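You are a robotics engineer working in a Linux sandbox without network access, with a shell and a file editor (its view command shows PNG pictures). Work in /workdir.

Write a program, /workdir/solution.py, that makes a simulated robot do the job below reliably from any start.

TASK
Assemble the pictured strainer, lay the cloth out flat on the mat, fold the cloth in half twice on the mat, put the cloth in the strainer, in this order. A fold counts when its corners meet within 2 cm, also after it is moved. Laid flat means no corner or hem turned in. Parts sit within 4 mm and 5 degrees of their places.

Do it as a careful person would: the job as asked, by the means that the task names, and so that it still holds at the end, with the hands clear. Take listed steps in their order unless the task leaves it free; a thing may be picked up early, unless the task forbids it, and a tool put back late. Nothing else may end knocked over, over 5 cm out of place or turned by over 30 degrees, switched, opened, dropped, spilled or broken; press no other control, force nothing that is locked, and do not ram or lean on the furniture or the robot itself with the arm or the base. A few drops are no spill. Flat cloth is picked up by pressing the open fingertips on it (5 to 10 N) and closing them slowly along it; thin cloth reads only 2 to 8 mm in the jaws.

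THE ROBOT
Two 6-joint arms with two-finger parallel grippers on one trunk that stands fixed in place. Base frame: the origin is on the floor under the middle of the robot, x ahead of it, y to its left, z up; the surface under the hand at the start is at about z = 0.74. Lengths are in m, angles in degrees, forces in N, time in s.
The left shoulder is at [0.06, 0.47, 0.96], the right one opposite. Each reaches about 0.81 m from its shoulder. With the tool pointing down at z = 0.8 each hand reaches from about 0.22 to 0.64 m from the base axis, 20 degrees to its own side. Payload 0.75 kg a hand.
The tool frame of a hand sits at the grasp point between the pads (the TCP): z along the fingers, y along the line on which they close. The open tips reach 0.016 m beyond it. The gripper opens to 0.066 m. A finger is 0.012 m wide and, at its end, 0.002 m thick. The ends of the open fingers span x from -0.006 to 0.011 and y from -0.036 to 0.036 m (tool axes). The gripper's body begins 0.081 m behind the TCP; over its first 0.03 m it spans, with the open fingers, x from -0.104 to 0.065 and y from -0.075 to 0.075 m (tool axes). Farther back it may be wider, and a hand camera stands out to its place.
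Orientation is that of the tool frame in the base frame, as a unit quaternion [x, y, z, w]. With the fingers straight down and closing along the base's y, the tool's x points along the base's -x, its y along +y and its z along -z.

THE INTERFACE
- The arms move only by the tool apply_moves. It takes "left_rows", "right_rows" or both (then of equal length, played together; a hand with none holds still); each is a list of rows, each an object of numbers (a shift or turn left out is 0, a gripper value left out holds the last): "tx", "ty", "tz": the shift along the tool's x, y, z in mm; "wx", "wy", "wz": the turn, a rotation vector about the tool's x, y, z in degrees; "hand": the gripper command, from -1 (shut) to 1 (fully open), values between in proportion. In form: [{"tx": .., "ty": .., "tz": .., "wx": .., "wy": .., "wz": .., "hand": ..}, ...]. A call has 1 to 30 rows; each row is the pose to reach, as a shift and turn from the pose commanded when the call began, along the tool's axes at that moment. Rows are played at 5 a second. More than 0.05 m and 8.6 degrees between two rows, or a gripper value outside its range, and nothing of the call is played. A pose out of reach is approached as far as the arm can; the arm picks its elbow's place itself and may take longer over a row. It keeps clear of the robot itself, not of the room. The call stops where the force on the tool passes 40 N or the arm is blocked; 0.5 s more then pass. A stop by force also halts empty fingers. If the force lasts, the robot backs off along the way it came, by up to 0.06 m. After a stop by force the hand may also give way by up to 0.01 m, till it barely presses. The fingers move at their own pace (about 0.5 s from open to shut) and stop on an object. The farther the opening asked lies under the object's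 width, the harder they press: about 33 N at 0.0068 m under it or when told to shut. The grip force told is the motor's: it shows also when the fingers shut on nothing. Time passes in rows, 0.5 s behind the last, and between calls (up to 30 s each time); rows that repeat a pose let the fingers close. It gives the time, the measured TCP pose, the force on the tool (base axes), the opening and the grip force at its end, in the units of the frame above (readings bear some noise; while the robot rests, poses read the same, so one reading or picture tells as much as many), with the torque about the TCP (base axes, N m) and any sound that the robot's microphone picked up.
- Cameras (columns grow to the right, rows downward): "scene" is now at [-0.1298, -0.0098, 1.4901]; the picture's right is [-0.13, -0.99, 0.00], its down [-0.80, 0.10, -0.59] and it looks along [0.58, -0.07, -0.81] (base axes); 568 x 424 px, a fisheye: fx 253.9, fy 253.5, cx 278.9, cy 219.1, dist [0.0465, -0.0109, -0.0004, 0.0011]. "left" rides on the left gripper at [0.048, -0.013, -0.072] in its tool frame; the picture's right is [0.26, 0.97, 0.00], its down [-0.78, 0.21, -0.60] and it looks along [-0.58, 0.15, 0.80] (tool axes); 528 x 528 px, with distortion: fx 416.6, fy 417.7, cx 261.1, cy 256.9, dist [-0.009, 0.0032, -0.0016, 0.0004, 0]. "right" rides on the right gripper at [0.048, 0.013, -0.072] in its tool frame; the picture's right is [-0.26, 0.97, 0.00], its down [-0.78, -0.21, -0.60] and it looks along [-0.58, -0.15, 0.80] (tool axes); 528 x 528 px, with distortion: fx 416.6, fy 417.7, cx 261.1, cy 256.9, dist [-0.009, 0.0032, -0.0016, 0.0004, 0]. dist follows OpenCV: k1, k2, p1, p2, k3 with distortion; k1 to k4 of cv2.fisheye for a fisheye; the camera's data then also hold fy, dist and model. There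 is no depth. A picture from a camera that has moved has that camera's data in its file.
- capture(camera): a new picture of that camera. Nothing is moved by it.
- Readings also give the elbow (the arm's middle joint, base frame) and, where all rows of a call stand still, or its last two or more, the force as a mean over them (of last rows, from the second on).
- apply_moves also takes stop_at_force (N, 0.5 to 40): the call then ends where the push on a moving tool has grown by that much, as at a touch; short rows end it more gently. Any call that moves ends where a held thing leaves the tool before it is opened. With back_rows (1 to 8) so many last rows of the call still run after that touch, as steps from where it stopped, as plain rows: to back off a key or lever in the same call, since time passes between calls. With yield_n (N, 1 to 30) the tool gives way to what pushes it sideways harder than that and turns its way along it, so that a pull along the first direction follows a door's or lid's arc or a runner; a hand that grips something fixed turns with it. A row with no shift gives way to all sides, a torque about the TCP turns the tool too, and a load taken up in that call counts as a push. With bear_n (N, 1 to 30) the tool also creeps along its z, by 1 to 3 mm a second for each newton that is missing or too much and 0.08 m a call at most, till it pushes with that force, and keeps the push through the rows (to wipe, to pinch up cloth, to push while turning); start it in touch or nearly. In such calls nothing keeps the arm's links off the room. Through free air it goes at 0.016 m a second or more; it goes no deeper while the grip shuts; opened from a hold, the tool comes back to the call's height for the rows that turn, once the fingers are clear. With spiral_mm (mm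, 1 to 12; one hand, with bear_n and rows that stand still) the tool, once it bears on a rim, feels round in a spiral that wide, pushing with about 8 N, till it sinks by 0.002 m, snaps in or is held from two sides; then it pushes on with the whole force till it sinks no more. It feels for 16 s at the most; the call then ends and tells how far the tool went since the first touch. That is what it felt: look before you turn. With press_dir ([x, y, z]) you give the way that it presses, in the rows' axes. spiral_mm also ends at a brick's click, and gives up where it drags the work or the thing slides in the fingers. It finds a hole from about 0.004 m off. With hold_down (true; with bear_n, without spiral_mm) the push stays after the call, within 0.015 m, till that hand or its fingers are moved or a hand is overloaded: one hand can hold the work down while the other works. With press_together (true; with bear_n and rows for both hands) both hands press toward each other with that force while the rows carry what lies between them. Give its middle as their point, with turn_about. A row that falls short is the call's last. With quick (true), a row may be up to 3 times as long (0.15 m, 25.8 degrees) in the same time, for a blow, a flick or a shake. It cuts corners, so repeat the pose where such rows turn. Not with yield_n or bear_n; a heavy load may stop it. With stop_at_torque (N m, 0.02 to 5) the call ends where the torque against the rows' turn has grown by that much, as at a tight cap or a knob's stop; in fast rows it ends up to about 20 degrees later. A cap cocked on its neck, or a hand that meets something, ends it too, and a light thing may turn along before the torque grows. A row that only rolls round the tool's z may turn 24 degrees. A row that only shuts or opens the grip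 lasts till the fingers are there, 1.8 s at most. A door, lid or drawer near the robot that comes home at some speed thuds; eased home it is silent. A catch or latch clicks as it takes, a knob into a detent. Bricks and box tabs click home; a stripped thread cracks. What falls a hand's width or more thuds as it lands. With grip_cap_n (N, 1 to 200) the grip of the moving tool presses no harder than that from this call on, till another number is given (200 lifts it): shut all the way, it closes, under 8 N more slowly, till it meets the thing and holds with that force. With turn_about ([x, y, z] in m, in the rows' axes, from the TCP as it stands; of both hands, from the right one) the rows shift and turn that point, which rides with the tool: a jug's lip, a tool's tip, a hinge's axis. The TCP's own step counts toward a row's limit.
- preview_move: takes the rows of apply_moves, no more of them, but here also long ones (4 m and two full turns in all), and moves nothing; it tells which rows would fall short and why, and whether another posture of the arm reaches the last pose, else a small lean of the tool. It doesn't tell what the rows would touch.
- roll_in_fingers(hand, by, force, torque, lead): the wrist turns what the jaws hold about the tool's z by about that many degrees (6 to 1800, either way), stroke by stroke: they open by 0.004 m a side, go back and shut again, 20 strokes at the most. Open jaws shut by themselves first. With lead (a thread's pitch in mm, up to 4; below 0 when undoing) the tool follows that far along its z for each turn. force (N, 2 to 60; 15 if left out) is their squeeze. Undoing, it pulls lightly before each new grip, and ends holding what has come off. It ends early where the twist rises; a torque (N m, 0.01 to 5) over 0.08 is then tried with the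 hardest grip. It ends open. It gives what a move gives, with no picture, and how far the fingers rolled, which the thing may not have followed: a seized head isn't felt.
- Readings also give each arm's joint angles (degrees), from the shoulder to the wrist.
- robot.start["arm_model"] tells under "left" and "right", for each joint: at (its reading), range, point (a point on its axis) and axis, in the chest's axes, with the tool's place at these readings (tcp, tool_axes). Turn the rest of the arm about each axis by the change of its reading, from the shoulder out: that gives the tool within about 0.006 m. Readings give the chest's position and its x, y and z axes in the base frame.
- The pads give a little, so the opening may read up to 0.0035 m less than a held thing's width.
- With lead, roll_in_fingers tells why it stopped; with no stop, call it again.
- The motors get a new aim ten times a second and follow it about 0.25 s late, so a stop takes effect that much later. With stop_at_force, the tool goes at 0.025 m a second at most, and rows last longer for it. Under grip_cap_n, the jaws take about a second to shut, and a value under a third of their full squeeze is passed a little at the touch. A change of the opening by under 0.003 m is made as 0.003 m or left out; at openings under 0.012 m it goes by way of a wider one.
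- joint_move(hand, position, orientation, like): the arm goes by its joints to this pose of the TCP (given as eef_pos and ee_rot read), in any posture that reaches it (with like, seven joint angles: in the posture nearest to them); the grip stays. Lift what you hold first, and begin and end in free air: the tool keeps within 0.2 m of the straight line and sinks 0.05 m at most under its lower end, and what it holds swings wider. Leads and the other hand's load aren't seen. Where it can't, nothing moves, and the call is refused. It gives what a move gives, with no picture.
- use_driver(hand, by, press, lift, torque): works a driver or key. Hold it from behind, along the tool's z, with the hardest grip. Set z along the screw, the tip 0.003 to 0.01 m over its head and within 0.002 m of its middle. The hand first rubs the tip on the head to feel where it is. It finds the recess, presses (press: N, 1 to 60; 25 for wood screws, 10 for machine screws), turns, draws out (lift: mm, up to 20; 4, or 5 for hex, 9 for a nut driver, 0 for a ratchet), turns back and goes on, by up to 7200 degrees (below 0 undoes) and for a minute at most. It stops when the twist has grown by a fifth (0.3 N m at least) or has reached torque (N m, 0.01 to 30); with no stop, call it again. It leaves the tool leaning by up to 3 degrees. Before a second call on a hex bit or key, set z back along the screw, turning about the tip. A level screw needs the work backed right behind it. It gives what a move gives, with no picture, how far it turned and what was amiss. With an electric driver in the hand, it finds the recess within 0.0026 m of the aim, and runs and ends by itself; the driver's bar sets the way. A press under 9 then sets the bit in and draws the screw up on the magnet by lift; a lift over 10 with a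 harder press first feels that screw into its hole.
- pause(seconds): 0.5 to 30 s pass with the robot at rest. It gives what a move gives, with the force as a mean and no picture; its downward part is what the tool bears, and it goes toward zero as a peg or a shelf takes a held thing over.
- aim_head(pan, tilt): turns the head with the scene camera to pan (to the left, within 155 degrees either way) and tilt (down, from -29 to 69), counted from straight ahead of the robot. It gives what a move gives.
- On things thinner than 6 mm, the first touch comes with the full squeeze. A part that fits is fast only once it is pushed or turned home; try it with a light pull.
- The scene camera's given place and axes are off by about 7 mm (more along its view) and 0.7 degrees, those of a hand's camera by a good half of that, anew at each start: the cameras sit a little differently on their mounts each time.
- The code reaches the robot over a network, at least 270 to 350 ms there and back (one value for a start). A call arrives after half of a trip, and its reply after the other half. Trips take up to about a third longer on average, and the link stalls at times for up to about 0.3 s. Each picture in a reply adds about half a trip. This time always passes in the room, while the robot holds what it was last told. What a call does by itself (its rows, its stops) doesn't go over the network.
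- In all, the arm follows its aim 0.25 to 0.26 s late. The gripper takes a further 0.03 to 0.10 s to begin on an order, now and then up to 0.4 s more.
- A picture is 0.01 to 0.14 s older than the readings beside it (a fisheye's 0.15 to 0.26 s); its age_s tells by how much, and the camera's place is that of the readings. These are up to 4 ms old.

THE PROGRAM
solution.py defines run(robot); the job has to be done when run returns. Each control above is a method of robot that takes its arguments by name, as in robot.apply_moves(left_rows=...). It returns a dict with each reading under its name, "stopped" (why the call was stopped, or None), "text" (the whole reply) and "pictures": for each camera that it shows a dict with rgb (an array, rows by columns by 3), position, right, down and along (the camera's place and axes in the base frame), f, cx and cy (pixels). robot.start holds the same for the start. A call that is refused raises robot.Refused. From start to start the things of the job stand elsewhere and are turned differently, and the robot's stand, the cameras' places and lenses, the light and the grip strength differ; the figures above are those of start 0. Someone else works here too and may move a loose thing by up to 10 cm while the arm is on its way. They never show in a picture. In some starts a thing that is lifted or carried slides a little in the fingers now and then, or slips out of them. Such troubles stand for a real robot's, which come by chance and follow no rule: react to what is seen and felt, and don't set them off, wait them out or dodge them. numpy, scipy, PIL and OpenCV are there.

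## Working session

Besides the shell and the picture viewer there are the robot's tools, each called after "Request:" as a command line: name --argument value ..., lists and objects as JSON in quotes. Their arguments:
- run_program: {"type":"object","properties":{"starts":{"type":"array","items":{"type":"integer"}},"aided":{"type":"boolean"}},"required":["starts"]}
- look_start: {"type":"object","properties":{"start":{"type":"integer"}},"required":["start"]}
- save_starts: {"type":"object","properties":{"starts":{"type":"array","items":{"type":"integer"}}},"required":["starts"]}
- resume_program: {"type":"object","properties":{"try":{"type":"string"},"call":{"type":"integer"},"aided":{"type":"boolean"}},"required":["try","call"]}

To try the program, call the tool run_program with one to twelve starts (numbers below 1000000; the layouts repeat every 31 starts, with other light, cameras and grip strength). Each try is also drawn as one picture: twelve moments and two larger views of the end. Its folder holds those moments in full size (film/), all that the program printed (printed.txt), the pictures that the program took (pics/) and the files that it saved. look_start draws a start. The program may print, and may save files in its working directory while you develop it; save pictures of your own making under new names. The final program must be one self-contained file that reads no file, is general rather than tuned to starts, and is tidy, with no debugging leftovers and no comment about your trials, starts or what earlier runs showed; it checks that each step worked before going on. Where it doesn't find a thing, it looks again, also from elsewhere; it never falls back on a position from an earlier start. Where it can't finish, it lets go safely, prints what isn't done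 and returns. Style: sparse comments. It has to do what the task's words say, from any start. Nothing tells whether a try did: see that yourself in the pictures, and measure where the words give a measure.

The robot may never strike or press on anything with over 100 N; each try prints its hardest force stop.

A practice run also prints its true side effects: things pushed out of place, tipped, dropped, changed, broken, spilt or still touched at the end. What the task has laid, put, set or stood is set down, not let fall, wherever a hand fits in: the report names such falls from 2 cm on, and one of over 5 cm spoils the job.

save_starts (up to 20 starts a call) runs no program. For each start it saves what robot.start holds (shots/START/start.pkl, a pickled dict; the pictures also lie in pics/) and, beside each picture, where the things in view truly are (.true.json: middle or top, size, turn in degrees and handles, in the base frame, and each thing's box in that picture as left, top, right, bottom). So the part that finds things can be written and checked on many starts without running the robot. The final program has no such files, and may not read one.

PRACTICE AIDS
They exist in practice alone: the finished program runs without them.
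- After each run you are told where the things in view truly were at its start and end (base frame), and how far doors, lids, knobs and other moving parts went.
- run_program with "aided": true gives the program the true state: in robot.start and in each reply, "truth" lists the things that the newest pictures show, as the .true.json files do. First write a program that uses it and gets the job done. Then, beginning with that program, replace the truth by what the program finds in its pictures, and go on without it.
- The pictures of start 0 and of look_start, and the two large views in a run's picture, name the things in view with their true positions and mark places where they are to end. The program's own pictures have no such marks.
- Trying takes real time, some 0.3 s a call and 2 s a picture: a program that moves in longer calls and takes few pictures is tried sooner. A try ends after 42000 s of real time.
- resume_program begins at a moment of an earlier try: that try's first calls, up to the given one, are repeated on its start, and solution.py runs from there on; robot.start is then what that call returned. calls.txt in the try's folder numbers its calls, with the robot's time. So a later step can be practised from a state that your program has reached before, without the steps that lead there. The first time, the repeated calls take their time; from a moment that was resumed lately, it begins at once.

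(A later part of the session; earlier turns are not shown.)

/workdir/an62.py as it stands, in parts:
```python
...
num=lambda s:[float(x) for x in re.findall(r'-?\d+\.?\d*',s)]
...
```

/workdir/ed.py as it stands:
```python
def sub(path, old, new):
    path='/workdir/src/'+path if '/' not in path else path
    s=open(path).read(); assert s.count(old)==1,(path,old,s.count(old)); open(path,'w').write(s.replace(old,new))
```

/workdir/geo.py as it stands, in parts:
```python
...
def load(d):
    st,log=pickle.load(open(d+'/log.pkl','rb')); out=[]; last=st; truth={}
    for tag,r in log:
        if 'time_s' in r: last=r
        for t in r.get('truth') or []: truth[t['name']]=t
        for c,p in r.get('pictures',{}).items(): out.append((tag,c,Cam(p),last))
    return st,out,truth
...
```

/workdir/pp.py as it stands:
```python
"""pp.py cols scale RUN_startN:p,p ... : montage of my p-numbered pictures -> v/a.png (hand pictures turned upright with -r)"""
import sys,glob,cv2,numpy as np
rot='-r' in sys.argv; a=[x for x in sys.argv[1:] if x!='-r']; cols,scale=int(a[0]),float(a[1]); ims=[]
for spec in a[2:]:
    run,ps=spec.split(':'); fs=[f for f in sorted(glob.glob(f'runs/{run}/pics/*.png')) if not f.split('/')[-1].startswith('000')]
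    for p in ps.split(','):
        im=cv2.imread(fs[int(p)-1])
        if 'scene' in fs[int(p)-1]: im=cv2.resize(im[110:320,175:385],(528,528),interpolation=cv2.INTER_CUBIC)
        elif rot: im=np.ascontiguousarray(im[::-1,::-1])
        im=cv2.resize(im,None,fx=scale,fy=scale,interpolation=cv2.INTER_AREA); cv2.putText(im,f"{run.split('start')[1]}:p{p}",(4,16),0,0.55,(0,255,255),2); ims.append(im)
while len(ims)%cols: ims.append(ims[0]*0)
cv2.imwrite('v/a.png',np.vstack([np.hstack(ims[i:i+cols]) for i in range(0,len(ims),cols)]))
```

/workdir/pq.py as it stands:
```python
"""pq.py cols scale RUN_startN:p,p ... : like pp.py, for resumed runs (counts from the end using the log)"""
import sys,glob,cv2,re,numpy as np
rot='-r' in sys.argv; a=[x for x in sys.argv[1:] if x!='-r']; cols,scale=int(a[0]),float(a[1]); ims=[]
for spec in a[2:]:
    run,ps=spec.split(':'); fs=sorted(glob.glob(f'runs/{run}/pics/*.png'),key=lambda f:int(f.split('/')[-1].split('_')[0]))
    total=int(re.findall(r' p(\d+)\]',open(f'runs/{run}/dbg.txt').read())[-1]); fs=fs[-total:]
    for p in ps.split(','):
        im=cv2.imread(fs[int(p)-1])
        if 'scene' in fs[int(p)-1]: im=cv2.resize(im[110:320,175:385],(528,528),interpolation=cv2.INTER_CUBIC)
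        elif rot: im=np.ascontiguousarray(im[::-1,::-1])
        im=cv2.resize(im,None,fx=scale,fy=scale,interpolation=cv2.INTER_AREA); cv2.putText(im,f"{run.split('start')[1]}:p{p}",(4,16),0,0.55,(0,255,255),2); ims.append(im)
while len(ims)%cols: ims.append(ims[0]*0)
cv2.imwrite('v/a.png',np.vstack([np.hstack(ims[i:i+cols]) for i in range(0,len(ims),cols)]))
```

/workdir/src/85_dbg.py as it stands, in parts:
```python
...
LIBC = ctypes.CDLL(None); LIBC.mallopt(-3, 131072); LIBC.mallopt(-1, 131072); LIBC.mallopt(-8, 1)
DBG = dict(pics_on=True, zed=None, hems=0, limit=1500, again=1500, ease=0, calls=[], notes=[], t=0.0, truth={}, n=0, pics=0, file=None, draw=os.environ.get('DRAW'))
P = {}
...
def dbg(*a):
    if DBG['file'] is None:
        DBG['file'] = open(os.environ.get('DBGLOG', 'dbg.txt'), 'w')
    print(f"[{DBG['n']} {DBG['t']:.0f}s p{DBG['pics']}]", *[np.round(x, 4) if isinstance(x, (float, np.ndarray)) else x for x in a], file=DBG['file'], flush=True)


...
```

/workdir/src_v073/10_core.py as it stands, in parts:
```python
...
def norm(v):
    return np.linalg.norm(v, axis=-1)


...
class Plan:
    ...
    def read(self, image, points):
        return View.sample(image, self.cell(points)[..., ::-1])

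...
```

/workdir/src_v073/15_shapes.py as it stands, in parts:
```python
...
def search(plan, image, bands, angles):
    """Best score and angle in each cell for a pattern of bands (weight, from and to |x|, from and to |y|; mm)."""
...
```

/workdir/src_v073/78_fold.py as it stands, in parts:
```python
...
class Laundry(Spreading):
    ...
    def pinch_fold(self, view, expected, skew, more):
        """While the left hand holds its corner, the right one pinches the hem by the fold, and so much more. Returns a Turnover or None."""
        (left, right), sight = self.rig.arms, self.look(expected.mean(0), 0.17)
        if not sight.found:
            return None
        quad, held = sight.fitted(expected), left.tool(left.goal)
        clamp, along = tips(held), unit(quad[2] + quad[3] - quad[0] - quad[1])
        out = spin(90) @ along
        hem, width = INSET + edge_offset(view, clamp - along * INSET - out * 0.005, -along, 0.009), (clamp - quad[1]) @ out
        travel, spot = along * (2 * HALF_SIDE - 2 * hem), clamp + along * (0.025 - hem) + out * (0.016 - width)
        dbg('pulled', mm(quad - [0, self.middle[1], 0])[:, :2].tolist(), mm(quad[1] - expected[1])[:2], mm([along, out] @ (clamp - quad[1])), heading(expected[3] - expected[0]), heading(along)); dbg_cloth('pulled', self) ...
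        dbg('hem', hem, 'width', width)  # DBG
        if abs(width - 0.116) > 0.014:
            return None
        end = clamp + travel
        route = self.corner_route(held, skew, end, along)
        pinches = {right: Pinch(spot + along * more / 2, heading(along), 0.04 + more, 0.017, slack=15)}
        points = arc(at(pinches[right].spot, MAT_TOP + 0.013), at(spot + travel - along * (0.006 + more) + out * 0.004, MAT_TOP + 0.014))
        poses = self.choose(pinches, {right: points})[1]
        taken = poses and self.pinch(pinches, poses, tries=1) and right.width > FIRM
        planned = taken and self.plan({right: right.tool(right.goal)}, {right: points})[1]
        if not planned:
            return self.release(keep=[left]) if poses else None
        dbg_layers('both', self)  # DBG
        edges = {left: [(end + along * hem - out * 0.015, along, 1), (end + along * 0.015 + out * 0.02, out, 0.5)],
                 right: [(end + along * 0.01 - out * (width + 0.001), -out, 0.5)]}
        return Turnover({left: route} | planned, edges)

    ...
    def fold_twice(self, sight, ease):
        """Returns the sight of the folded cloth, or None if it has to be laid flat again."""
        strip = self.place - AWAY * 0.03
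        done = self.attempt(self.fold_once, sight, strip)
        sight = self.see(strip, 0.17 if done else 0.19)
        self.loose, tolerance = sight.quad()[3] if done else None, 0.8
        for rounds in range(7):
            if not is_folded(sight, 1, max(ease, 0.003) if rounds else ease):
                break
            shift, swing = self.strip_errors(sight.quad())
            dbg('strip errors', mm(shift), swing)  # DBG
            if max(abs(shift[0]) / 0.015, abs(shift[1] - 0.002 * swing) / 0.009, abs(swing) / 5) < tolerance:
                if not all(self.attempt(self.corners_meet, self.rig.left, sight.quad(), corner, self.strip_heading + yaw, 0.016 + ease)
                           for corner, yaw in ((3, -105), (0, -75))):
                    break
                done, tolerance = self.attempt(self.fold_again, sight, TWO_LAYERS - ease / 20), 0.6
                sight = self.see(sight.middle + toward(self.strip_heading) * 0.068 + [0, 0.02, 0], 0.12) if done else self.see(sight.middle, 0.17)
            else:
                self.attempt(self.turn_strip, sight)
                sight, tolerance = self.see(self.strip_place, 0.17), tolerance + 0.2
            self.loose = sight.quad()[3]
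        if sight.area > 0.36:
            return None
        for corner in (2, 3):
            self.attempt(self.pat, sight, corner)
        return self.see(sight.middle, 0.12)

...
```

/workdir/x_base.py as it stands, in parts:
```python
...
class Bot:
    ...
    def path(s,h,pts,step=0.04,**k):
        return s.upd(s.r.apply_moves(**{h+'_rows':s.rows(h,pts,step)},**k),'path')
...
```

```bash
cd /workdir && cat > an99.py <<'E'
import sys,glob,re,pickle,os,numpy as np
from an62 import num
np.set_printoptions(suppress=True,precision=0,linewidth=250,formatter={'float':lambda x:'%3.0f'%x})
rows=[]
for d in sorted(glob.glob('runs/0[67][0-9]_start*')):
    if not os.path.exists(d+'/log.pkl'): continue
    L=open(d+'/dbg.txt').read().split('\n'); notes=None
    for i,l in enumerate(L):
        if 'Z lifted held' in l:
            notes=notes or pickle.load(open(d+'/log.pkl','rb'))[2]
            mat=[n for n in notes if n[0]=='cal'][0][2]['mat']
            pl=[x for x in L[:i] if '] pinched' in x][-1]; k=int(pl[1:].split()[0]); ml=[x for x in L[:i] if '] marked' in x][-1]
            c=np.array(eval(re.search(r'(\[\[.*\]\])',ml)[1]),float); c[:,1]+=mat[1,3]*1000
            P={n[2]['arm']:n[2] for n in notes if n[0]=='play' and n[1]<=k}
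            z=num(re.search(r' z (.*) most',l)[1]); w=num(l.split('most')[1])[1:]
            o=np.argsort(-c[:,1]); out=[]
            for a,ids,(top,low),ww in (('left',o[:2],(z[2],z[3]),w[0]),('right',o[2:],(z[1],z[0]),w[1])):
                T=P[a]['T']; tip=(T[:3,3]+T[:3,2]*.016)*1000; n,f=c[ids[np.argsort(c[ids,0])]]; u=(f-n)[:2]/np.linalg.norm((f-n)[:2])
                off=(tip-(n+f)/2)[:2]@u; ins=abs(np.cross(np.r_[u,0],tip-n)[2])
                rows.append((top-low,d[5:],a,off,ins,top,low,ww,n[2],f[2],np.linalg.norm((f-n)[:2])))
rows.sort()
for r in rows[:6]+rows[-22:]: print('%3.0f %s %-5s off %3.0f inset %2.0f top %2.0f low %2.0f w %.1f zn %2.0f zf %2.0f len %3.0f'%r)
A=np.array([[r[0],*r[3:]] for r in rows]); print(len(A),np.median(A,0),A.std(0)); print(np.corrcoef(A.T)[0]*100)
E
python3 an99.py
```

```text
 -8 072_start227 left  off   2 inset 23 top 38 low 46 w 2.2 zn  1 zf  4 len 272
 -6 062_start187 right off  -1 inset 25 top 31 low 37 w 2.0 zn  4 zf  1 len 274
 -6 073_start253 right off  -2 inset 25 top 37 low 43 w 2.1 zn 10 zf  8 len 265
 -5 061_start156 left  off   0 inset 23 top 34 low 39 w 1.8 zn  1 zf  1 len 275
 -5 062_start161 left  off  -2 inset 21 top 41 low 46 w 2.1 zn  1 zf  1 len 274
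 -5 065_start191 left  off  -1 inset 25 top 30 low 35 w 2.0 zn  1 zf  3 len 276
  8 060_start129 right off   5 inset 23 top 43 low 35 w 1.8 zn  1 zf 12 len 269
  9 061_start155 right off   5 inset 24 top 44 low 35 w 2.3 zn  1 zf  9 len 265
  9 062_start165 left  off   2 inset 24 top 50 low 41 w 2.1 zn  1 zf 16 len 256
  9 062_start168 right off   7 inset 22 top 47 low 38 w 2.2 zn  4 zf  9 len 266
  9 062_start187 left  off   6 inset 23 top 43 low 34 w 2.2 zn  2 zf 14 len 267
  9 070_start231 left  off  11 inset 22 top 49 low 40 w 1.9 zn  1 zf 15 len 261
 10 061_start157 right off   4 inset 22 top 50 low 40 w 1.9 zn  1 zf 14 len 266
 11 062_start162 left  off   4 inset 17 top 48 low 37 w 2.3 zn  8 zf 16 len 264
 11 062_start162 right off   1 inset 19 top 45 low 34 w 2.3 zn  1 zf 16 len 270
 11 062_start170 right off   3 inset 23 top 51 low 40 w 2.3 zn  1 zf 14 len 266
 12 062_start187 right off   6 inset 22 top 46 low 34 w 2.2 zn  9 zf  4 len 269
 12 073_start248 left  off  14 inset 23 top 49 low 37 w 2.0 zn  1 zf 15 len 263
 14 065_start195 left  off  10 inset 11 top 48 low 34 w 2.2 zn  4 zf  1 len 261
 16 070_start221 left  off   6 inset 24 top 60 low 44 w 2.3 zn  5 zf 12 len 271
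 17 060_start127 left  off   8 inset 23 top 52 low 35 w 2.2 zn  2 zf 14 len 258
 21 069_start199 left  off   5 inset 19 top 59 low 38 w 2.3 zn  3 zf 11 len 271
 22 061_start156 right off  10 inset 22 top 58 low 36 w 1.9 zn  7 zf 19 len 255
 22 072_start230 right off   3 inset 25 top 62 low 40 w 2.2 zn  1 zf  9 len 273
 27 070_start231 right off   6 inset 21 top 51 low 24 w 2.2 zn  9 zf  7 len 272
 29 065_start189 right off   7 inset 17 top 53 low 24 w 2.2 zn  1 zf  9 len 269
 29 073_start248 left  off   7 inset 22 top 49 low 20 w 2.0 zn 12 zf  8 len 272
 33 060_start136 left  off   4 inset 23 top 70 low 37 w 2.5 zn 13 zf  5 len 269
138 [  3   2  23  38  36   2   2   9 272] [  7   3   2   6   4   0   3   5   4]
[100  57 -23  84 -36  18  23  40 -38]
```

```bash
cd /workdir && for s in 252 253 251; do echo == $s; grep -E "STEP (open|lay|draw)|STATE|SQUARED|square\?|AGAIN|FLAT|\] area|CORNER|\] tip" runs/073_start$s/dbg.txt | awk '/FLAT/{exit}1' | cut -c1-130 | sed 's/top 0.7[0-9]* //' | head -70; done
```

```text
== 252
[209 348s p53] STATE open 0.28 [[682, 383, -3], [677, 282, -3], [566, 248, -3], [617, 357, 21]] sides [101 116 123  73]
[209 348s p53] area 0.284
[209 348s p53] STEP open_out
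[209 348s p53] CORNER left [0.6853 0.4258 0.741 ] 1.657 off 3 3.0198 False
[221 381s p54] area 0.3711
[221 381s p54] tip 1.4508 [0.4305 0.0946] off 85 0.2563
[242 427s p55] area 0.5003
[242 427s p55] tip 1.3326 [0.3783 0.0551] off 18 0.2063
[269 479s p60] STATE open 0.21 [[413, 106, 14], [321, 96, 3], [440, 109, 4], [312, 152, 1]] sides [ 93 120 135 111]
[269 479s p60] area 0.2054
[269 479s p60] STEP open_out
[269 479s p60] CORNER left [0.4377 0.2464 0.745 ] 4.787 off 93 0.6782 False
[281 516s p61] area 0.3929
[281 516s p61] tip 3.3291 [0.3882 0.1297] off 19 0.2234
[302 557s p62] area 0.4108
[302 557s p62] tip 3.0114 [ 0.4814 -0.0504] off 72 0.2171
[329 609s p63] area 0.3376
[329 609s p63] tip 2.6892 [ 0.4645 -0.0851] off 55 0.2445
[363 670s p66] STATE open 0.34 [[516, -162, 3], [586, -33, 7], [481, 64, 2], [462, -87, 1]] sides [148 143 152  92]
[363 670s p66] area 0.4038
[363 670s p66] STEP open_out
[363 670s p66] CORNER left [0.4442 0.0048 0.745 ] 4.2248 off 51 0.651 False
[375 704s p67] area 0.4129
[375 704s p67] tip 4.0579 [0.4076 0.1288] off 16 0.2223
[397 748s p68] area 0.3412
[397 748s p68] tip 5.3982 [ 0.5583 -0.0266] off 71 0.1826
[423 798s p69] area 0.2836
[423 798s p69] tip 4.0264 [ 0.4832 -0.0677] off 96 0.1988
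[451 850s p72] STATE open 0.45 [[415, 91, 2], [458, -135, 6], [515, -137, 3], [523, 70, 2]] sides [230  57 207 110]
[451 850s p72] area 0.5054
[451 850s p72] STEP lay_by_corners
[477 911s p74] STATE open 0.96 [[545, 106, 26], [559, -152, 1], [286, -141, 1], [303, 133, 2]] sides [259 273 274 245]
[477 911s p74] area 1.0295
[477 911s p74] STEP lay_by_corners
[496 956s p76] STATE open 0.97 [[300, 121, 1], [301, -152, 1], [569, -154, 6], [565, 106, 10]] sides [273 268 260 265]
[496 956s p76] area 1.0321
[496 956s p76] square? 1.0321 [276. 274. 267. 274.] 0.0127 [2, 4, 1, 8]
[522 1008s p78] SQUARED open 0.97 [[297, 123, 1], [298, -149, 1], [569, -157, 5], [568, 113, 8]] sides [272 271 270 271]
[522 1008s p78] square? 1.0291 [273. 275. 265. 271.] 0.0165 [1, 4, 1, 3]
[538 1040s p80] SQUARED open 0.97 [[297, 126, 1], [296, -146, 1], [567, -157, 5], [566, 113, 8]] sides [272 271 270 269]
[538 1040s p80] square? 1.0191 [271. 275. 264. 269.] 0.0181 [3, 3, 1, 3]
[538 1040s p80] STEP lay_by_corners
[562 1106s p84] STATE open 0.89 [[531, 118, 5], [536, -153, 14], [302, -165, 1], [294, 109, 1]] sides [271 235 274 237]
[562 1106s p84] area 0.9539
[562 1106s p84] STEP lay_by_corners
[579 1159s p86] STATE open 0.95 [[313, 136, 1], [298, -139, 2], [553, -156, 15], [567, 112, 12]] sides [275 256 268 255]
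[579 1159s p86] area 1.0344
[579 1159s p86] square? 1.0344 [275. 282. 273. 265.] 0.0095 [2, 6, 2, 2]
[609 1215s p90] SQUARED open 0.99 [[302, 126, 1], [288, -150, 1], [555, -164, 12], [572, 112, 8]] sides [276 267 276 270
[609 1215s p90] square? 1.0509 [274. 281. 273. 274.] 0.0114 [1, 4, 1, 0]
[623 1244s p92] SQUARED open 0.98 [[299, 128, 1], [288, -146, 1], [555, -166, 11], [570, 110, 8]] sides [274 268 276 272
[623 1244s p92] square? 1.0488 [272. 279. 275. 272.] 0.0117 [1, 3, 3, 1]
[623 1244s p92] square? 1.0488 [272. 279. 275. 272.] 0.0117 [1, 3, 3, 1]
== 253
[238 395s p60] STATE open 0.22 top 0.815 [[665, 377, -3], [646, 278, -3], [603, 172, 2], [649, 361, 21]] sides [101 114 195  33]
[238 395s p60] area 0.2408
[238 395s p60] STEP open_out
[238 395s p60] CORNER left [0.547  0.3016 0.741 ] 3.7119 off 102 0.6756 False
[249 426s p61] area 0.3261
[249 426s p61] tip 1.0763 [0.3996 0.1052] off 19 0.2055
[275 481s p62] area 0.4477
[275 481s p62] tip 5.6943 [ 0.4456 -0.1266] off 51 0.2227
[306 544s p63] area 0.565
[306 544s p63] tip 0.7894 [ 0.3681 -0.0749] off 18 0.2439
[334 596s p66] STATE open 0.37 [[511, 20, 6], [400, 23, 1], [543, -136, 24], [475, 111, 1]] sides [111 216 257  98]
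[334 596s p66] area 0.4273
[334 596s p66] STEP lay_by_corners
[358 648s p68] STATE open 0.98 [[302, 150, 1], [313, -116, 10], [577, -122, 7], [553, 146, 15]] sides [266 264 269 251]
[358 648s p68] area 1.0455
[358 648s p68] STEP lay_by_corners
[376 699s p70] STATE open 0.89 [[535, 139, 26], [553, -118, 16], [325, -155, 4], [302, 120, 1]] sides [257 232 276 235]
[376 699s p70] area 0.9501
[376 699s p70] STEP lay_by_corners
[394 752s p72] STATE open 0.97 [[298, 134, 8], [326, -131, 9], [577, -125, 3], [548, 144, 15]] sides [267 251 271 250]
[394 752s p72] area 1.0495
[394 752s p72] square? 1.0495 [277. 273. 275. 281.] 0.0106 [6, 11, 8, 6]
[418 801s p74] SQUARED open 1.0 [[295, 130, 8], [323, -136, 9], [585, -125, 2], [562, 150, 14]] sides [268 262 276 268]
[418 801s p74] square? 1.0697 [275. 279. 279. 281.] 0.0092 [3, 9, 4, 0]
[418 801s p74] square? 1.0697 [275. 279. 279. 281.] 0.0092 [3, 9, 4, 0]
[418 801s p74] STEP lay_by_corners
[436 850s p76] STATE open 0.9 [[523, 139, 23], [546, -118, 13], [318, -155, 4], [291, 122, 1]] sides [257 231 278 234]
[436 850s p76] area 0.9509
[436 850s p76] STEP lay_by_corners
[453 902s p78] STATE open 0.99 [[306, 149, 9], [316, -115, 7], [565, -126, 16], [557, 146, 13]] sides [264 249 272 251]
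[453 902s p78] area 1.0636
[453 902s p78] square? 1.0636 [275. 279. 280. 281.] 0.0112 [5, 11, 9, 9]
[479 953s p80] SQUARED open 0.99 [[303, 150, 8], [317, -116, 7], [579, -124, 10], [567, 153, 13]] sides [266 262 277 264
[479 953s p80] square? 1.0725 [275. 282. 280. 278.] 0.0108 [3, 11, 1, 1]
[479 953s p80] square? 1.0725 [275. 282. 280. 278.] 0.0108 [3, 11, 1, 1]
[479 953s p80] STEP lay_by_corners
[500 1008s p82] STATE open 0.9 [[540, 139, 21], [542, -119, 12], [316, -139, 4], [312, 139, 1]] sides [258 227 278 229]
[500 1008s p82] area 0.9556
[500 1008s p82] STEP lay_by_corners
[518 1056s p84] STATE open 0.95 [[303, 153, 11], [309, -113, 8], [559, -124, 15], [552, 148, 14]] sides [266 250 272 249
[518 1056s p84] area 1.0581
[518 1056s p84] square? 1.0581 [276. 276. 279. 279.] 0.0105 [6, 11, 9, 5]
[542 1105s p86] SQUARED open 0.97 [[299, 154, 8], [308, -113, 8], [572, -124, 9], [565, 153, 13]] sides [267 264 277 266
[542 1105s p86] square? 1.0747 [277. 281. 280. 277.] 0.0105 [3, 11, 2, 4]
[556 1133s p88] SQUARED open 1.0 [[296, 150, 9], [306, -117, 10], [571, -121, 8], [565, 156, 12]] sides [267 265 277 269
[556 1133s p88] square? 1.0753 [274. 281. 280. 279.] 0.0083 [3, 8, 2, 5]
[556 1133s p88] square? 1.0753 [274. 281. 280. 279.] 0.0083 [3, 8, 2, 5]
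== 251
[225 391s p59] STATE open 0.29 [[678, 378, -3], [649, 292, -3], [585, 204, -3], [611, 282, 37]] sides [ 91 109  91 124]
[225 391s p59] area 0.3202
[225 391s p59] STEP open_out
[225 391s p59] CORNER left [0.5387 0.2173 0.741 ] 3.0122 off 74 0.4179 False
[237 427s p60] area 0.3346
[237 427s p60] tip 3.1574 [0.4978 0.071 ] off 16 0.2522
[237 427s p60] tip 9.8723 [0.5186 0.0946] off 42 0.2377
[246 441s p64] STATE open 0.33 [[376, 254, -3], [503, 105, 1], [421, 297, -3], [462, 360, 47]] sides [196 209  90 145]
[246 441s p64] area 0.3826
[246 441s p64] STEP lay_by_corners
[250 447s p66] STATE open 0.33 [[376, 254, -3], [503, 105, 1], [421, 297, -3], [462, 360, 47]] sides [196 209  90 145]
[250 447s p66] area 0.3566
[250 447s p66] STEP open_out
[250 447s p66] CORNER left [0.4725 0.3223 0.741 ] 4.2237 off 15 0.2621 False
[262 484s p67] area 0.2991
[262 484s p67] tip 3.2482 [0.3767 0.1068] off 61 0.2087
[287 533s p68] area 0.5909
[287 533s p68] tip 1.3181 [0.4032 0.0044] off 19 0.1824
[307 574s p69] area 0.6665
[307 574s p69] tip 2.2259 [0.3511 0.0122] off 56 0.2176
[334 633s p72] STATE open 0.53 [[406, 18, 3], [456, -158, 1], [489, -110, 6], [586, 108, 1]] sides [183  58 238 201]
[334 633s p72] area 0.5921
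[334 633s p72] STEP lay_by_corners
[356 687s p74] STATE open 0.85 [[541, 86, 3], [542, -97, 7], [332, -117, 1], [329, 157, 4]] sides [183 211 274 224]
[356 687s p74] area 0.9078
[356 687s p74] STEP lay_by_corners
[375 733s p76] STATE open 0.88 [[317, 125, 8], [341, -142, 1], [553, -128, 7], [552, 139, 9]] sides [268 213 267 235]
[375 733s p76] area 0.9329
[375 733s p76] STEP lay_by_corners
[397 788s p80] STATE open 0.97 [[575, 139, 10], [580, -122, 16], [318, -142, 2], [305, 130, 3]] sides [261 263 272 270]
[397 788s p80] area 1.0418
[397 788s p80] square? 1.0418 [271. 273. 276. 278.] 0.0064 [3, 5, 2, 3]
[420 837s p82] SQUARED open 0.99 [[577, 142, 8], [587, -124, 8], [317, -143, 2], [303, 130, 2]] sides [266 271 273 274]
[420 837s p82] square? 1.0485 [272. 273. 276. 279.] 0.0073 [2, 3, 2, 1]
[420 837s p82] square? 1.0485 [272. 273. 276. 279.] 0.0073 [2, 3, 2, 1]
```

```bash
cd /workdir && python3 pq.py 3 0.95 073_start253:80,87,88 073_start254:78 073_start248:93 073_start252:80
```

```text
(no output)
```

View /workdir/v/a.png

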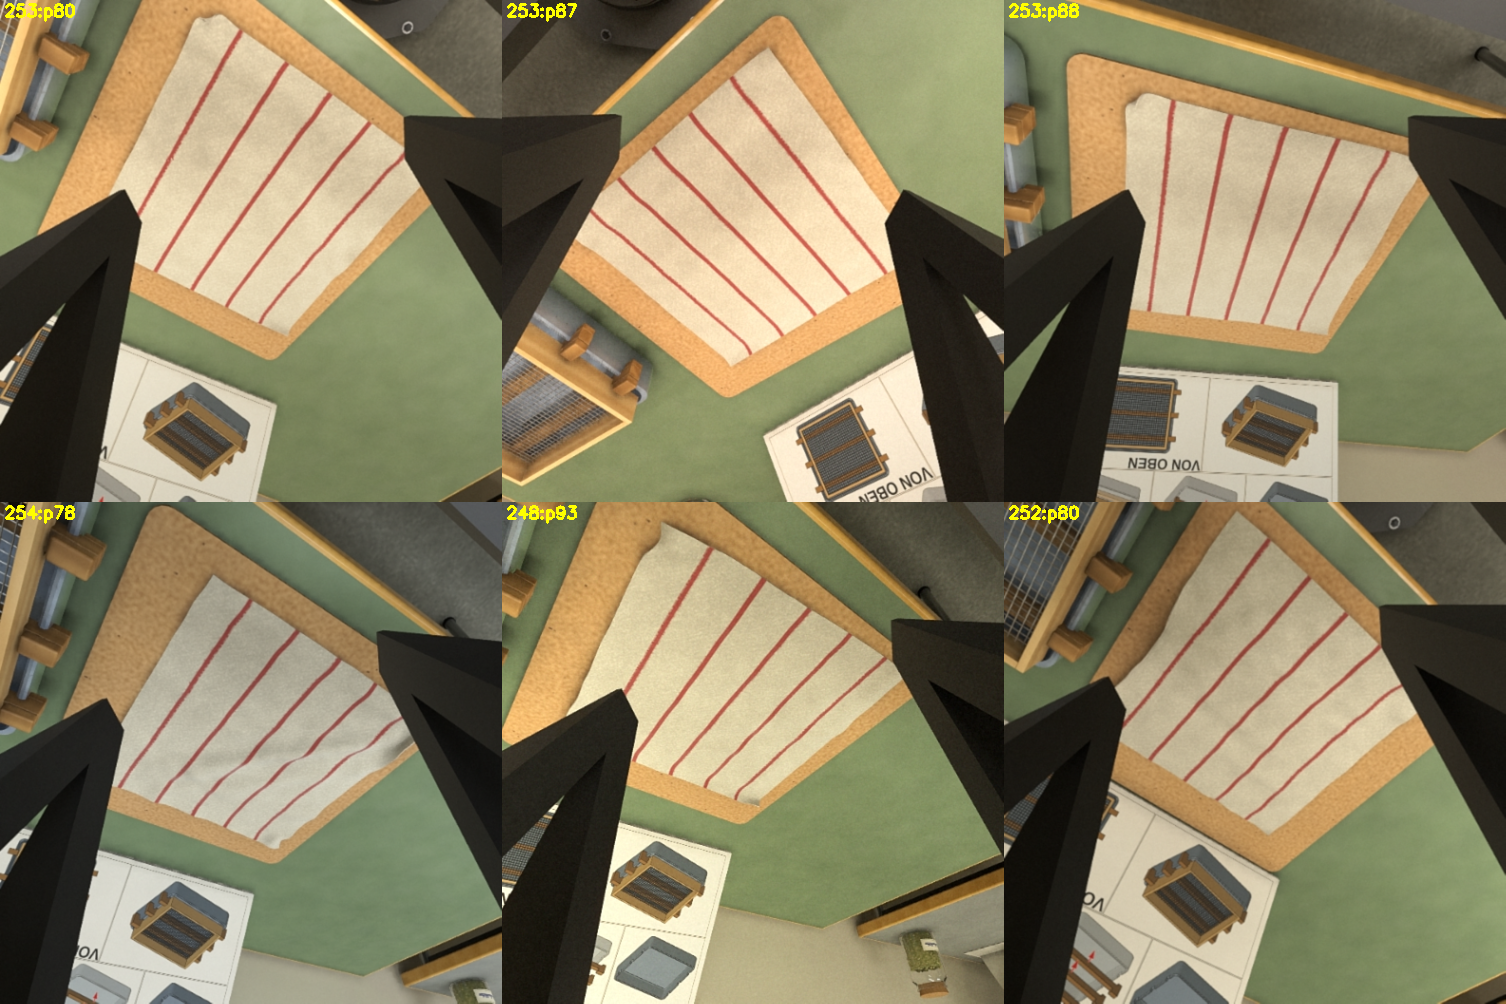

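```bash
cd /workdir && grep -n "edges = " src_v070/78_fold.py src_v069/78_fold.py | cut -c1-200; python3 - <<'E'
from ed import sub
sub('78_fold.py','self.strip_heading + yaw, 0.016 + ease','self.strip_heading + yaw, 0.021 + ease')
sub('78_fold.py','(end + along * hem - out * 0.015, along, 1)','(end + along * (hem - 0.003) - out * 0.015, along, 1)')
sub('85_dbg.py','limit=1500, again=1500','limit=2300, again=2300')
E
python3 build.py src/90_main.py
```

```text
src_v070/78_fold.py:286:        edges = {left: [(end + along * hem - out * 0.015, along, 1), (end + along * 0.015 + out * 0.02, out, 0.5)],
src_v069/78_fold.py:283:        edges = {left: [(end + along * (hem + 0.003) - out * 0.015, along, 1), (end + along * 0.015 + out * 0.017, out, 0.5)],
```

Request:
run_program --starts '[255,256,257,258,259,260,261,263]' --aided true

```text
start 255: the program ran to its end; ended at 2305 s after 1097 calls; force stops 0; side effects: none; picture: runs/074_start255/film.png
truly, at the start (base frame, m): bearer rail middle [0.557, -0.435, 0.757], turned -92.0 degrees; bearer rail middle [0.603, -0.37, 0.757], turned -90.0 degrees; bearer rail middle [0.653, -0.29, 0.757], turned -98.0 degrees; strainer middle [0.385, 0.282, 0.758], turned -84.0 degrees; cloth middle [0.596, 0.262, 0.756], its own corners [[0.646, 0.353, 0.741], [0.627, 0.245, 0.741], [0.562, 0.154, 0.741], [0.618, 0.323, 0.742]], 25% lying open; mat top [0.453, -0.05, 0.744], turned 90.0 degrees; strain sieve top [0.385, 0.282, 0.751], turned -84.0 degrees; stoneware dish middle [0.398, -0.375, 0.765], turned -90.0 degrees
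truly, at the end (base frame, m): bearer rail middle [0.324, -0.374, 0.791], turned -90.0 degrees; bearer rail middle [0.398, -0.374, 0.791], turned -90.0 degrees; bearer rail middle [0.473, -0.374, 0.791], turned -90.0 degrees; strainer middle [0.399, -0.373, 0.809], turned -90.0 degrees; cloth middle [0.444, -0.048, 0.746], its own corners [[0.564, -0.184, 0.757], [0.566, 0.087, 0.76], [0.305, 0.088, 0.745], [0.314, -0.188, 0.745]], 96% lying open; mat top [0.453, -0.05, 0.744], turned 90.0 degrees; strain sieve top [0.399, -0.373, 0.802], turned -90.0 degrees; stoneware dish middle [0.398, -0.375, 0.765], turned -90.0 degrees

start 256: the program ran to its end; ended at 2306 s after 1131 calls; force stops 0; side effects: none; picture: runs/074_start256/film.png
truly, at the start (base frame, m): bearer rail middle [0.551, -0.399, 0.757], turned -88.0 degrees; bearer rail middle [0.601, -0.373, 0.757], turned -92.0 degrees; bearer rail middle [0.677, -0.373, 0.757], turned -80.0 degrees; strainer middle [0.38, 0.254, 0.758], turned -94.0 degrees; cloth middle [0.566, 0.271, 0.756], its own corners [[0.646, 0.341, 0.741], [0.645, 0.252, 0.747], [0.518, 0.186, 0.741], [0.494, 0.319, 0.783]], 31% lying open; mat top [0.453, -0.05, 0.744], turned 90.0 degrees; strain sieve top [0.38, 0.254, 0.751], turned -94.0 degrees
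truly, at the end (base frame, m): bearer rail middle [0.324, -0.376, 0.791], turned -90.0 degrees; bearer rail middle [0.399, -0.376, 0.791], turned -90.0 degrees; bearer rail middle [0.474, -0.377, 0.791], turned -90.0 degrees; strainer middle [0.399, -0.377, 0.809], turned -90.0 degrees; cloth middle [0.438, -0.047, 0.748], its own corners [[0.301, -0.184, 0.751], [0.568, -0.155, 0.746], [0.573, 0.087, 0.759], [0.31, 0.077, 0.759]], 92% lying open; mat top [0.453, -0.05, 0.744], turned 90.0 degrees; strain sieve top [0.399, -0.377, 0.802], turned -90.0 degrees

start 257: the program ran to its end; ended at 1047 s after 545 calls; force stops 0; side effects: none; picture: runs/074_start257/film.png
truly, at the start (base frame, m): bearer rail middle [0.545, -0.376, 0.757], turned -92.0 degrees; bearer rail middle [0.601, -0.354, 0.757], turned -83.0 degrees; bearer rail middle [0.679, -0.311, 0.757], turned 91.0 degrees; strainer middle [0.392, 0.32, 0.758], turned -93.0 degrees; cloth middle [0.601, 0.298, 0.757], its own corners [[0.647, 0.389, 0.741], [0.63, 0.29, 0.741], [0.591, 0.186, 0.766], [0.613, 0.357, 0.742]], 27% lying open; mat top [0.453, 0.0, 0.744], turned 90.0 degrees; strain sieve top [0.392, 0.32, 0.751], turned -93.0 degrees; stoneware dish middle [0.398, -0.325, 0.765], turned -90.0 degrees; leaflet middle [0.816, -0.103, 0.873], turned -87.0 degrees
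truly, at the end (base frame, m): bearer rail middle [0.323, -0.325, 0.791], turned -90.0 degrees; bearer rail middle [0.398, -0.325, 0.791], turned -90.0 degrees; bearer rail middle [0.472, -0.326, 0.791], turned 90.0 degrees; strainer middle [0.398, -0.325, 0.809], turned -90.0 degrees; cloth middle [0.388, -0.329, 0.806], its own corners [[0.321, -0.39, 0.812], [0.32, -0.392, 0.81], [0.313, -0.385, 0.805], [0.314, -0.387, 0.803]], 27% lying open; mat top [0.453, 0.0, 0.744], turned 90.0 degrees; strain sieve top [0.398, -0.325, 0.802], turned -90.0 degrees; stoneware dish middle [0.398, -0.325, 0.765], turned -90.0 degrees

start 258: the program ran to its end; ended at 2132 s after 1071 calls; force stops 0; side effects: none; picture: runs/074_start258/film.png
truly, at the start (base frame, m): bearer rail middle [0.553, -0.378, 0.757], turned -89.0 degrees; bearer rail middle [0.626, -0.403, 0.757], turned -81.0 degrees; bearer rail middle [0.718, -0.412, 0.757], turned 87.0 degrees; strainer middle [0.389, 0.314, 0.758], turned 0.0 degrees; cloth middle [0.626, 0.264, 0.758], its own corners [[0.682, 0.347, 0.741], [0.649, 0.247, 0.741], [0.588, 0.17, 0.761], [0.64, 0.342, 0.743]], 25% lying open; mat top [0.453, -0.05, 0.744], turned 90.0 degrees; strain sieve top [0.389, 0.314, 0.751], turned 0.0 degrees; stoneware dish middle [0.398, -0.375, 0.765], turned -90.0 degrees
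truly, at the end (base frame, m): bearer rail middle [0.324, -0.374, 0.791], turned -90.0 degrees; bearer rail middle [0.399, -0.374, 0.791], turned -90.0 degrees; bearer rail middle [0.474, -0.374, 0.791], turned 90.0 degrees; strainer middle [0.399, -0.374, 0.809], turned -90.0 degrees; cloth middle [0.396, -0.375, 0.807], its own corners [[0.328, -0.411, 0.804], [0.331, -0.435, 0.806], [0.327, -0.434, 0.805], [0.327, -0.433, 0.81]], 26% lying open; mat top [0.453, -0.05, 0.744], turned 90.0 degrees; strain sieve top [0.399, -0.374, 0.802], turned -90.0 degrees; stoneware dish middle [0.398, -0.375, 0.765], turned -90.0 degrees

start 259: the program ran to its end; ended at 895 s after 486 calls; force stops 0; side effects: none; picture: runs/074_start259/film.png
truly, at the start (base frame, m): bearer rail middle [0.549, -0.354, 0.757], turned 88.0 degrees; bearer rail middle [0.602, -0.261, 0.757], turned -95.0 degrees; bearer rail middle [0.673, -0.314, 0.757], turned -93.0 degrees; strainer middle [0.38, 0.384, 0.758], turned -85.0 degrees; cloth middle [0.591, 0.354, 0.762], its own corners [[0.643, 0.438, 0.741], [0.62, 0.342, 0.741], [0.57, 0.251, 0.743], [0.612, 0.408, 0.742]], 23% lying open; mat top [0.453, 0.05, 0.744], turned 90.0 degrees; strain sieve top [0.38, 0.384, 0.751], turned -85.0 degrees; stoneware dish middle [0.398, -0.275, 0.765], turned -90.0 degrees
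truly, at the end (base frame, m): bearer rail middle [0.322, -0.274, 0.791], turned 90.0 degrees; bearer rail middle [0.398, -0.275, 0.791], turned -90.0 degrees; bearer rail middle [0.473, -0.275, 0.791], turned -90.0 degrees; strainer middle [0.397, -0.274, 0.809], turned -90.0 degrees; cloth middle [0.392, -0.27, 0.806], its own corners [[0.324, -0.327, 0.817], [0.325, -0.334, 0.809], [0.317, -0.326, 0.808], [0.319, -0.329, 0.804]], 27% lying open; mat top [0.453, 0.05, 0.744], turned 90.0 degrees; strain sieve top [0.397, -0.274, 0.802], turned -90.0 degrees; stoneware dish middle [0.398, -0.275, 0.765], turned -90.0 degrees

start 260: the program ran to its end; ended at 497 s after 239 calls; force stops 0; side effects: none; picture: runs/074_start260/film.png
truly, at the start (base frame, m): bearer rail middle [0.56, -0.265, 0.757], turned -93.0 degrees; bearer rail middle [0.609, -0.264, 0.757], turned -89.0 degrees; bearer rail middle [0.651, -0.279, 0.757], turned -91.0 degrees; strainer middle [0.383, 0.339, 0.758], turned -87.0 degrees; cloth middle [0.575, 0.386, 0.759], its own corners [[0.629, 0.476, 0.741], [0.616, 0.379, 0.741], [0.563, 0.301, 0.741], [0.611, 0.422, 0.762]], 26% lying open; mat top [0.453, 0.05, 0.744], turned 90.0 degrees; strain sieve top [0.383, 0.339, 0.751], turned -87.0 degrees
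truly, at the end (base frame, m): bearer rail middle [0.322, -0.274, 0.791], turned -90.0 degrees; bearer rail middle [0.485, -0.27, 0.803], turned -89.0 degrees; bearer rail middle [0.651, -0.279, 0.757], turned -91.0 degrees; strainer middle [0.383, 0.339, 0.758], turned -87.0 degrees; cloth middle [0.575, 0.386, 0.759], its own corners [[0.629, 0.476, 0.741], [0.616, 0.379, 0.741], [0.563, 0.301, 0.741], [0.611, 0.422, 0.762]], 26% lying open; mat top [0.453, 0.05, 0.744], turned 90.0 degrees; strain sieve top [0.383, 0.339, 0.751], turned -87.0 degrees; stoneware dish middle [0.398, -0.275, 0.765], turned -90.0 degrees
Stopped because a rail could not be set into its notches. Not done: assemble the strainer, lay the cloth flat, fold the cloth twice, put the cloth in the strainer.

start 261: the program ran to its end; ended at 2335 s after 1132 calls; force stops 5, the hardest at 43 N; side effects: none; picture: runs/074_start261/film.png
truly, at the start (base frame, m): bearer rail middle [0.658, -0.268, 0.757], turned -90.0 degrees; bearer rail middle [0.561, -0.333, 0.757], turned -94.0 degrees; bearer rail middle [0.731, -0.298, 0.757], turned -85.0 degrees; strainer middle [0.388, 0.343, 0.758], turned -87.0 degrees; cloth middle [0.601, 0.318, 0.76], its own corners [[0.666, 0.401, 0.741], [0.634, 0.313, 0.741], [0.578, 0.258, 0.741], [0.609, 0.375, 0.766]], 25% lying open; mat top [0.453, 0.05, 0.744], turned 90.0 degrees; strain sieve top [0.388, 0.343, 0.751], turned -87.0 degrees
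truly, at the end (base frame, m): bearer rail middle [0.323, -0.275, 0.791], turned -90.0 degrees; bearer rail middle [0.473, -0.276, 0.791], turned -90.0 degrees; bearer rail middle [0.398, -0.274, 0.791], turned -90.0 degrees; strainer middle [0.397, -0.274, 0.809], turned -90.0 degrees; cloth middle [0.453, 0.024, 0.748], its own corners [[0.316, -0.105, 0.757], [0.332, 0.155, 0.745], [0.569, 0.157, 0.771], [0.572, -0.103, 0.758]], 89% lying open; mat top [0.453, 0.05, 0.744], turned 90.0 degrees; strain sieve top [0.397, -0.274, 0.802], turned -90.0 degrees; stoneware dish middle [0.398, -0.275, 0.765], turned -90.0 degrees

start 263: the program ran to its end; ended at 951 s after 496 calls; force stops 0; side effects: none; picture: runs/074_start263/film.png
truly, at the start (base frame, m): bearer rail middle [0.557, -0.347, 0.757], turned -93.0 degrees; bearer rail middle [0.614, -0.312, 0.757], turned -91.0 degrees; bearer rail middle [0.648, -0.32, 0.757], turned -90.0 degrees; strainer middle [0.375, 0.356, 0.758], turned -86.0 degrees; cloth middle [0.566, 0.329, 0.757], its own corners [[0.644, 0.415, 0.741], [0.633, 0.318, 0.746], [0.521, 0.264, 0.741], [0.547, 0.348, 0.784]], 30% lying open; mat top [0.453, 0.0, 0.744], turned 90.0 degrees; strain sieve top [0.375, 0.356, 0.751], turned -86.0 degrees; stoneware dish middle [0.398, -0.325, 0.765], turned -90.0 degrees
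truly, at the end (base frame, m): bearer rail middle [0.323, -0.324, 0.791], turned -90.0 degrees; bearer rail middle [0.398, -0.325, 0.791], turned -90.0 degrees; bearer rail middle [0.473, -0.325, 0.791], turned -90.0 degrees; strainer middle [0.398, -0.324, 0.809], turned -90.0 degrees; cloth middle [0.39, -0.326, 0.806], its own corners [[0.318, -0.381, 0.81], [0.319, -0.388, 0.803], [0.315, -0.385, 0.805], [0.319, -0.384, 0.807]], 26% lying open; mat top [0.453, 0.0, 0.744], turned 90.0 degrees; strain sieve top [0.398, -0.324, 0.802], turned -90.0 degrees; stoneware dish middle [0.398, -0.325, 0.765], turned -90.0 degrees
```

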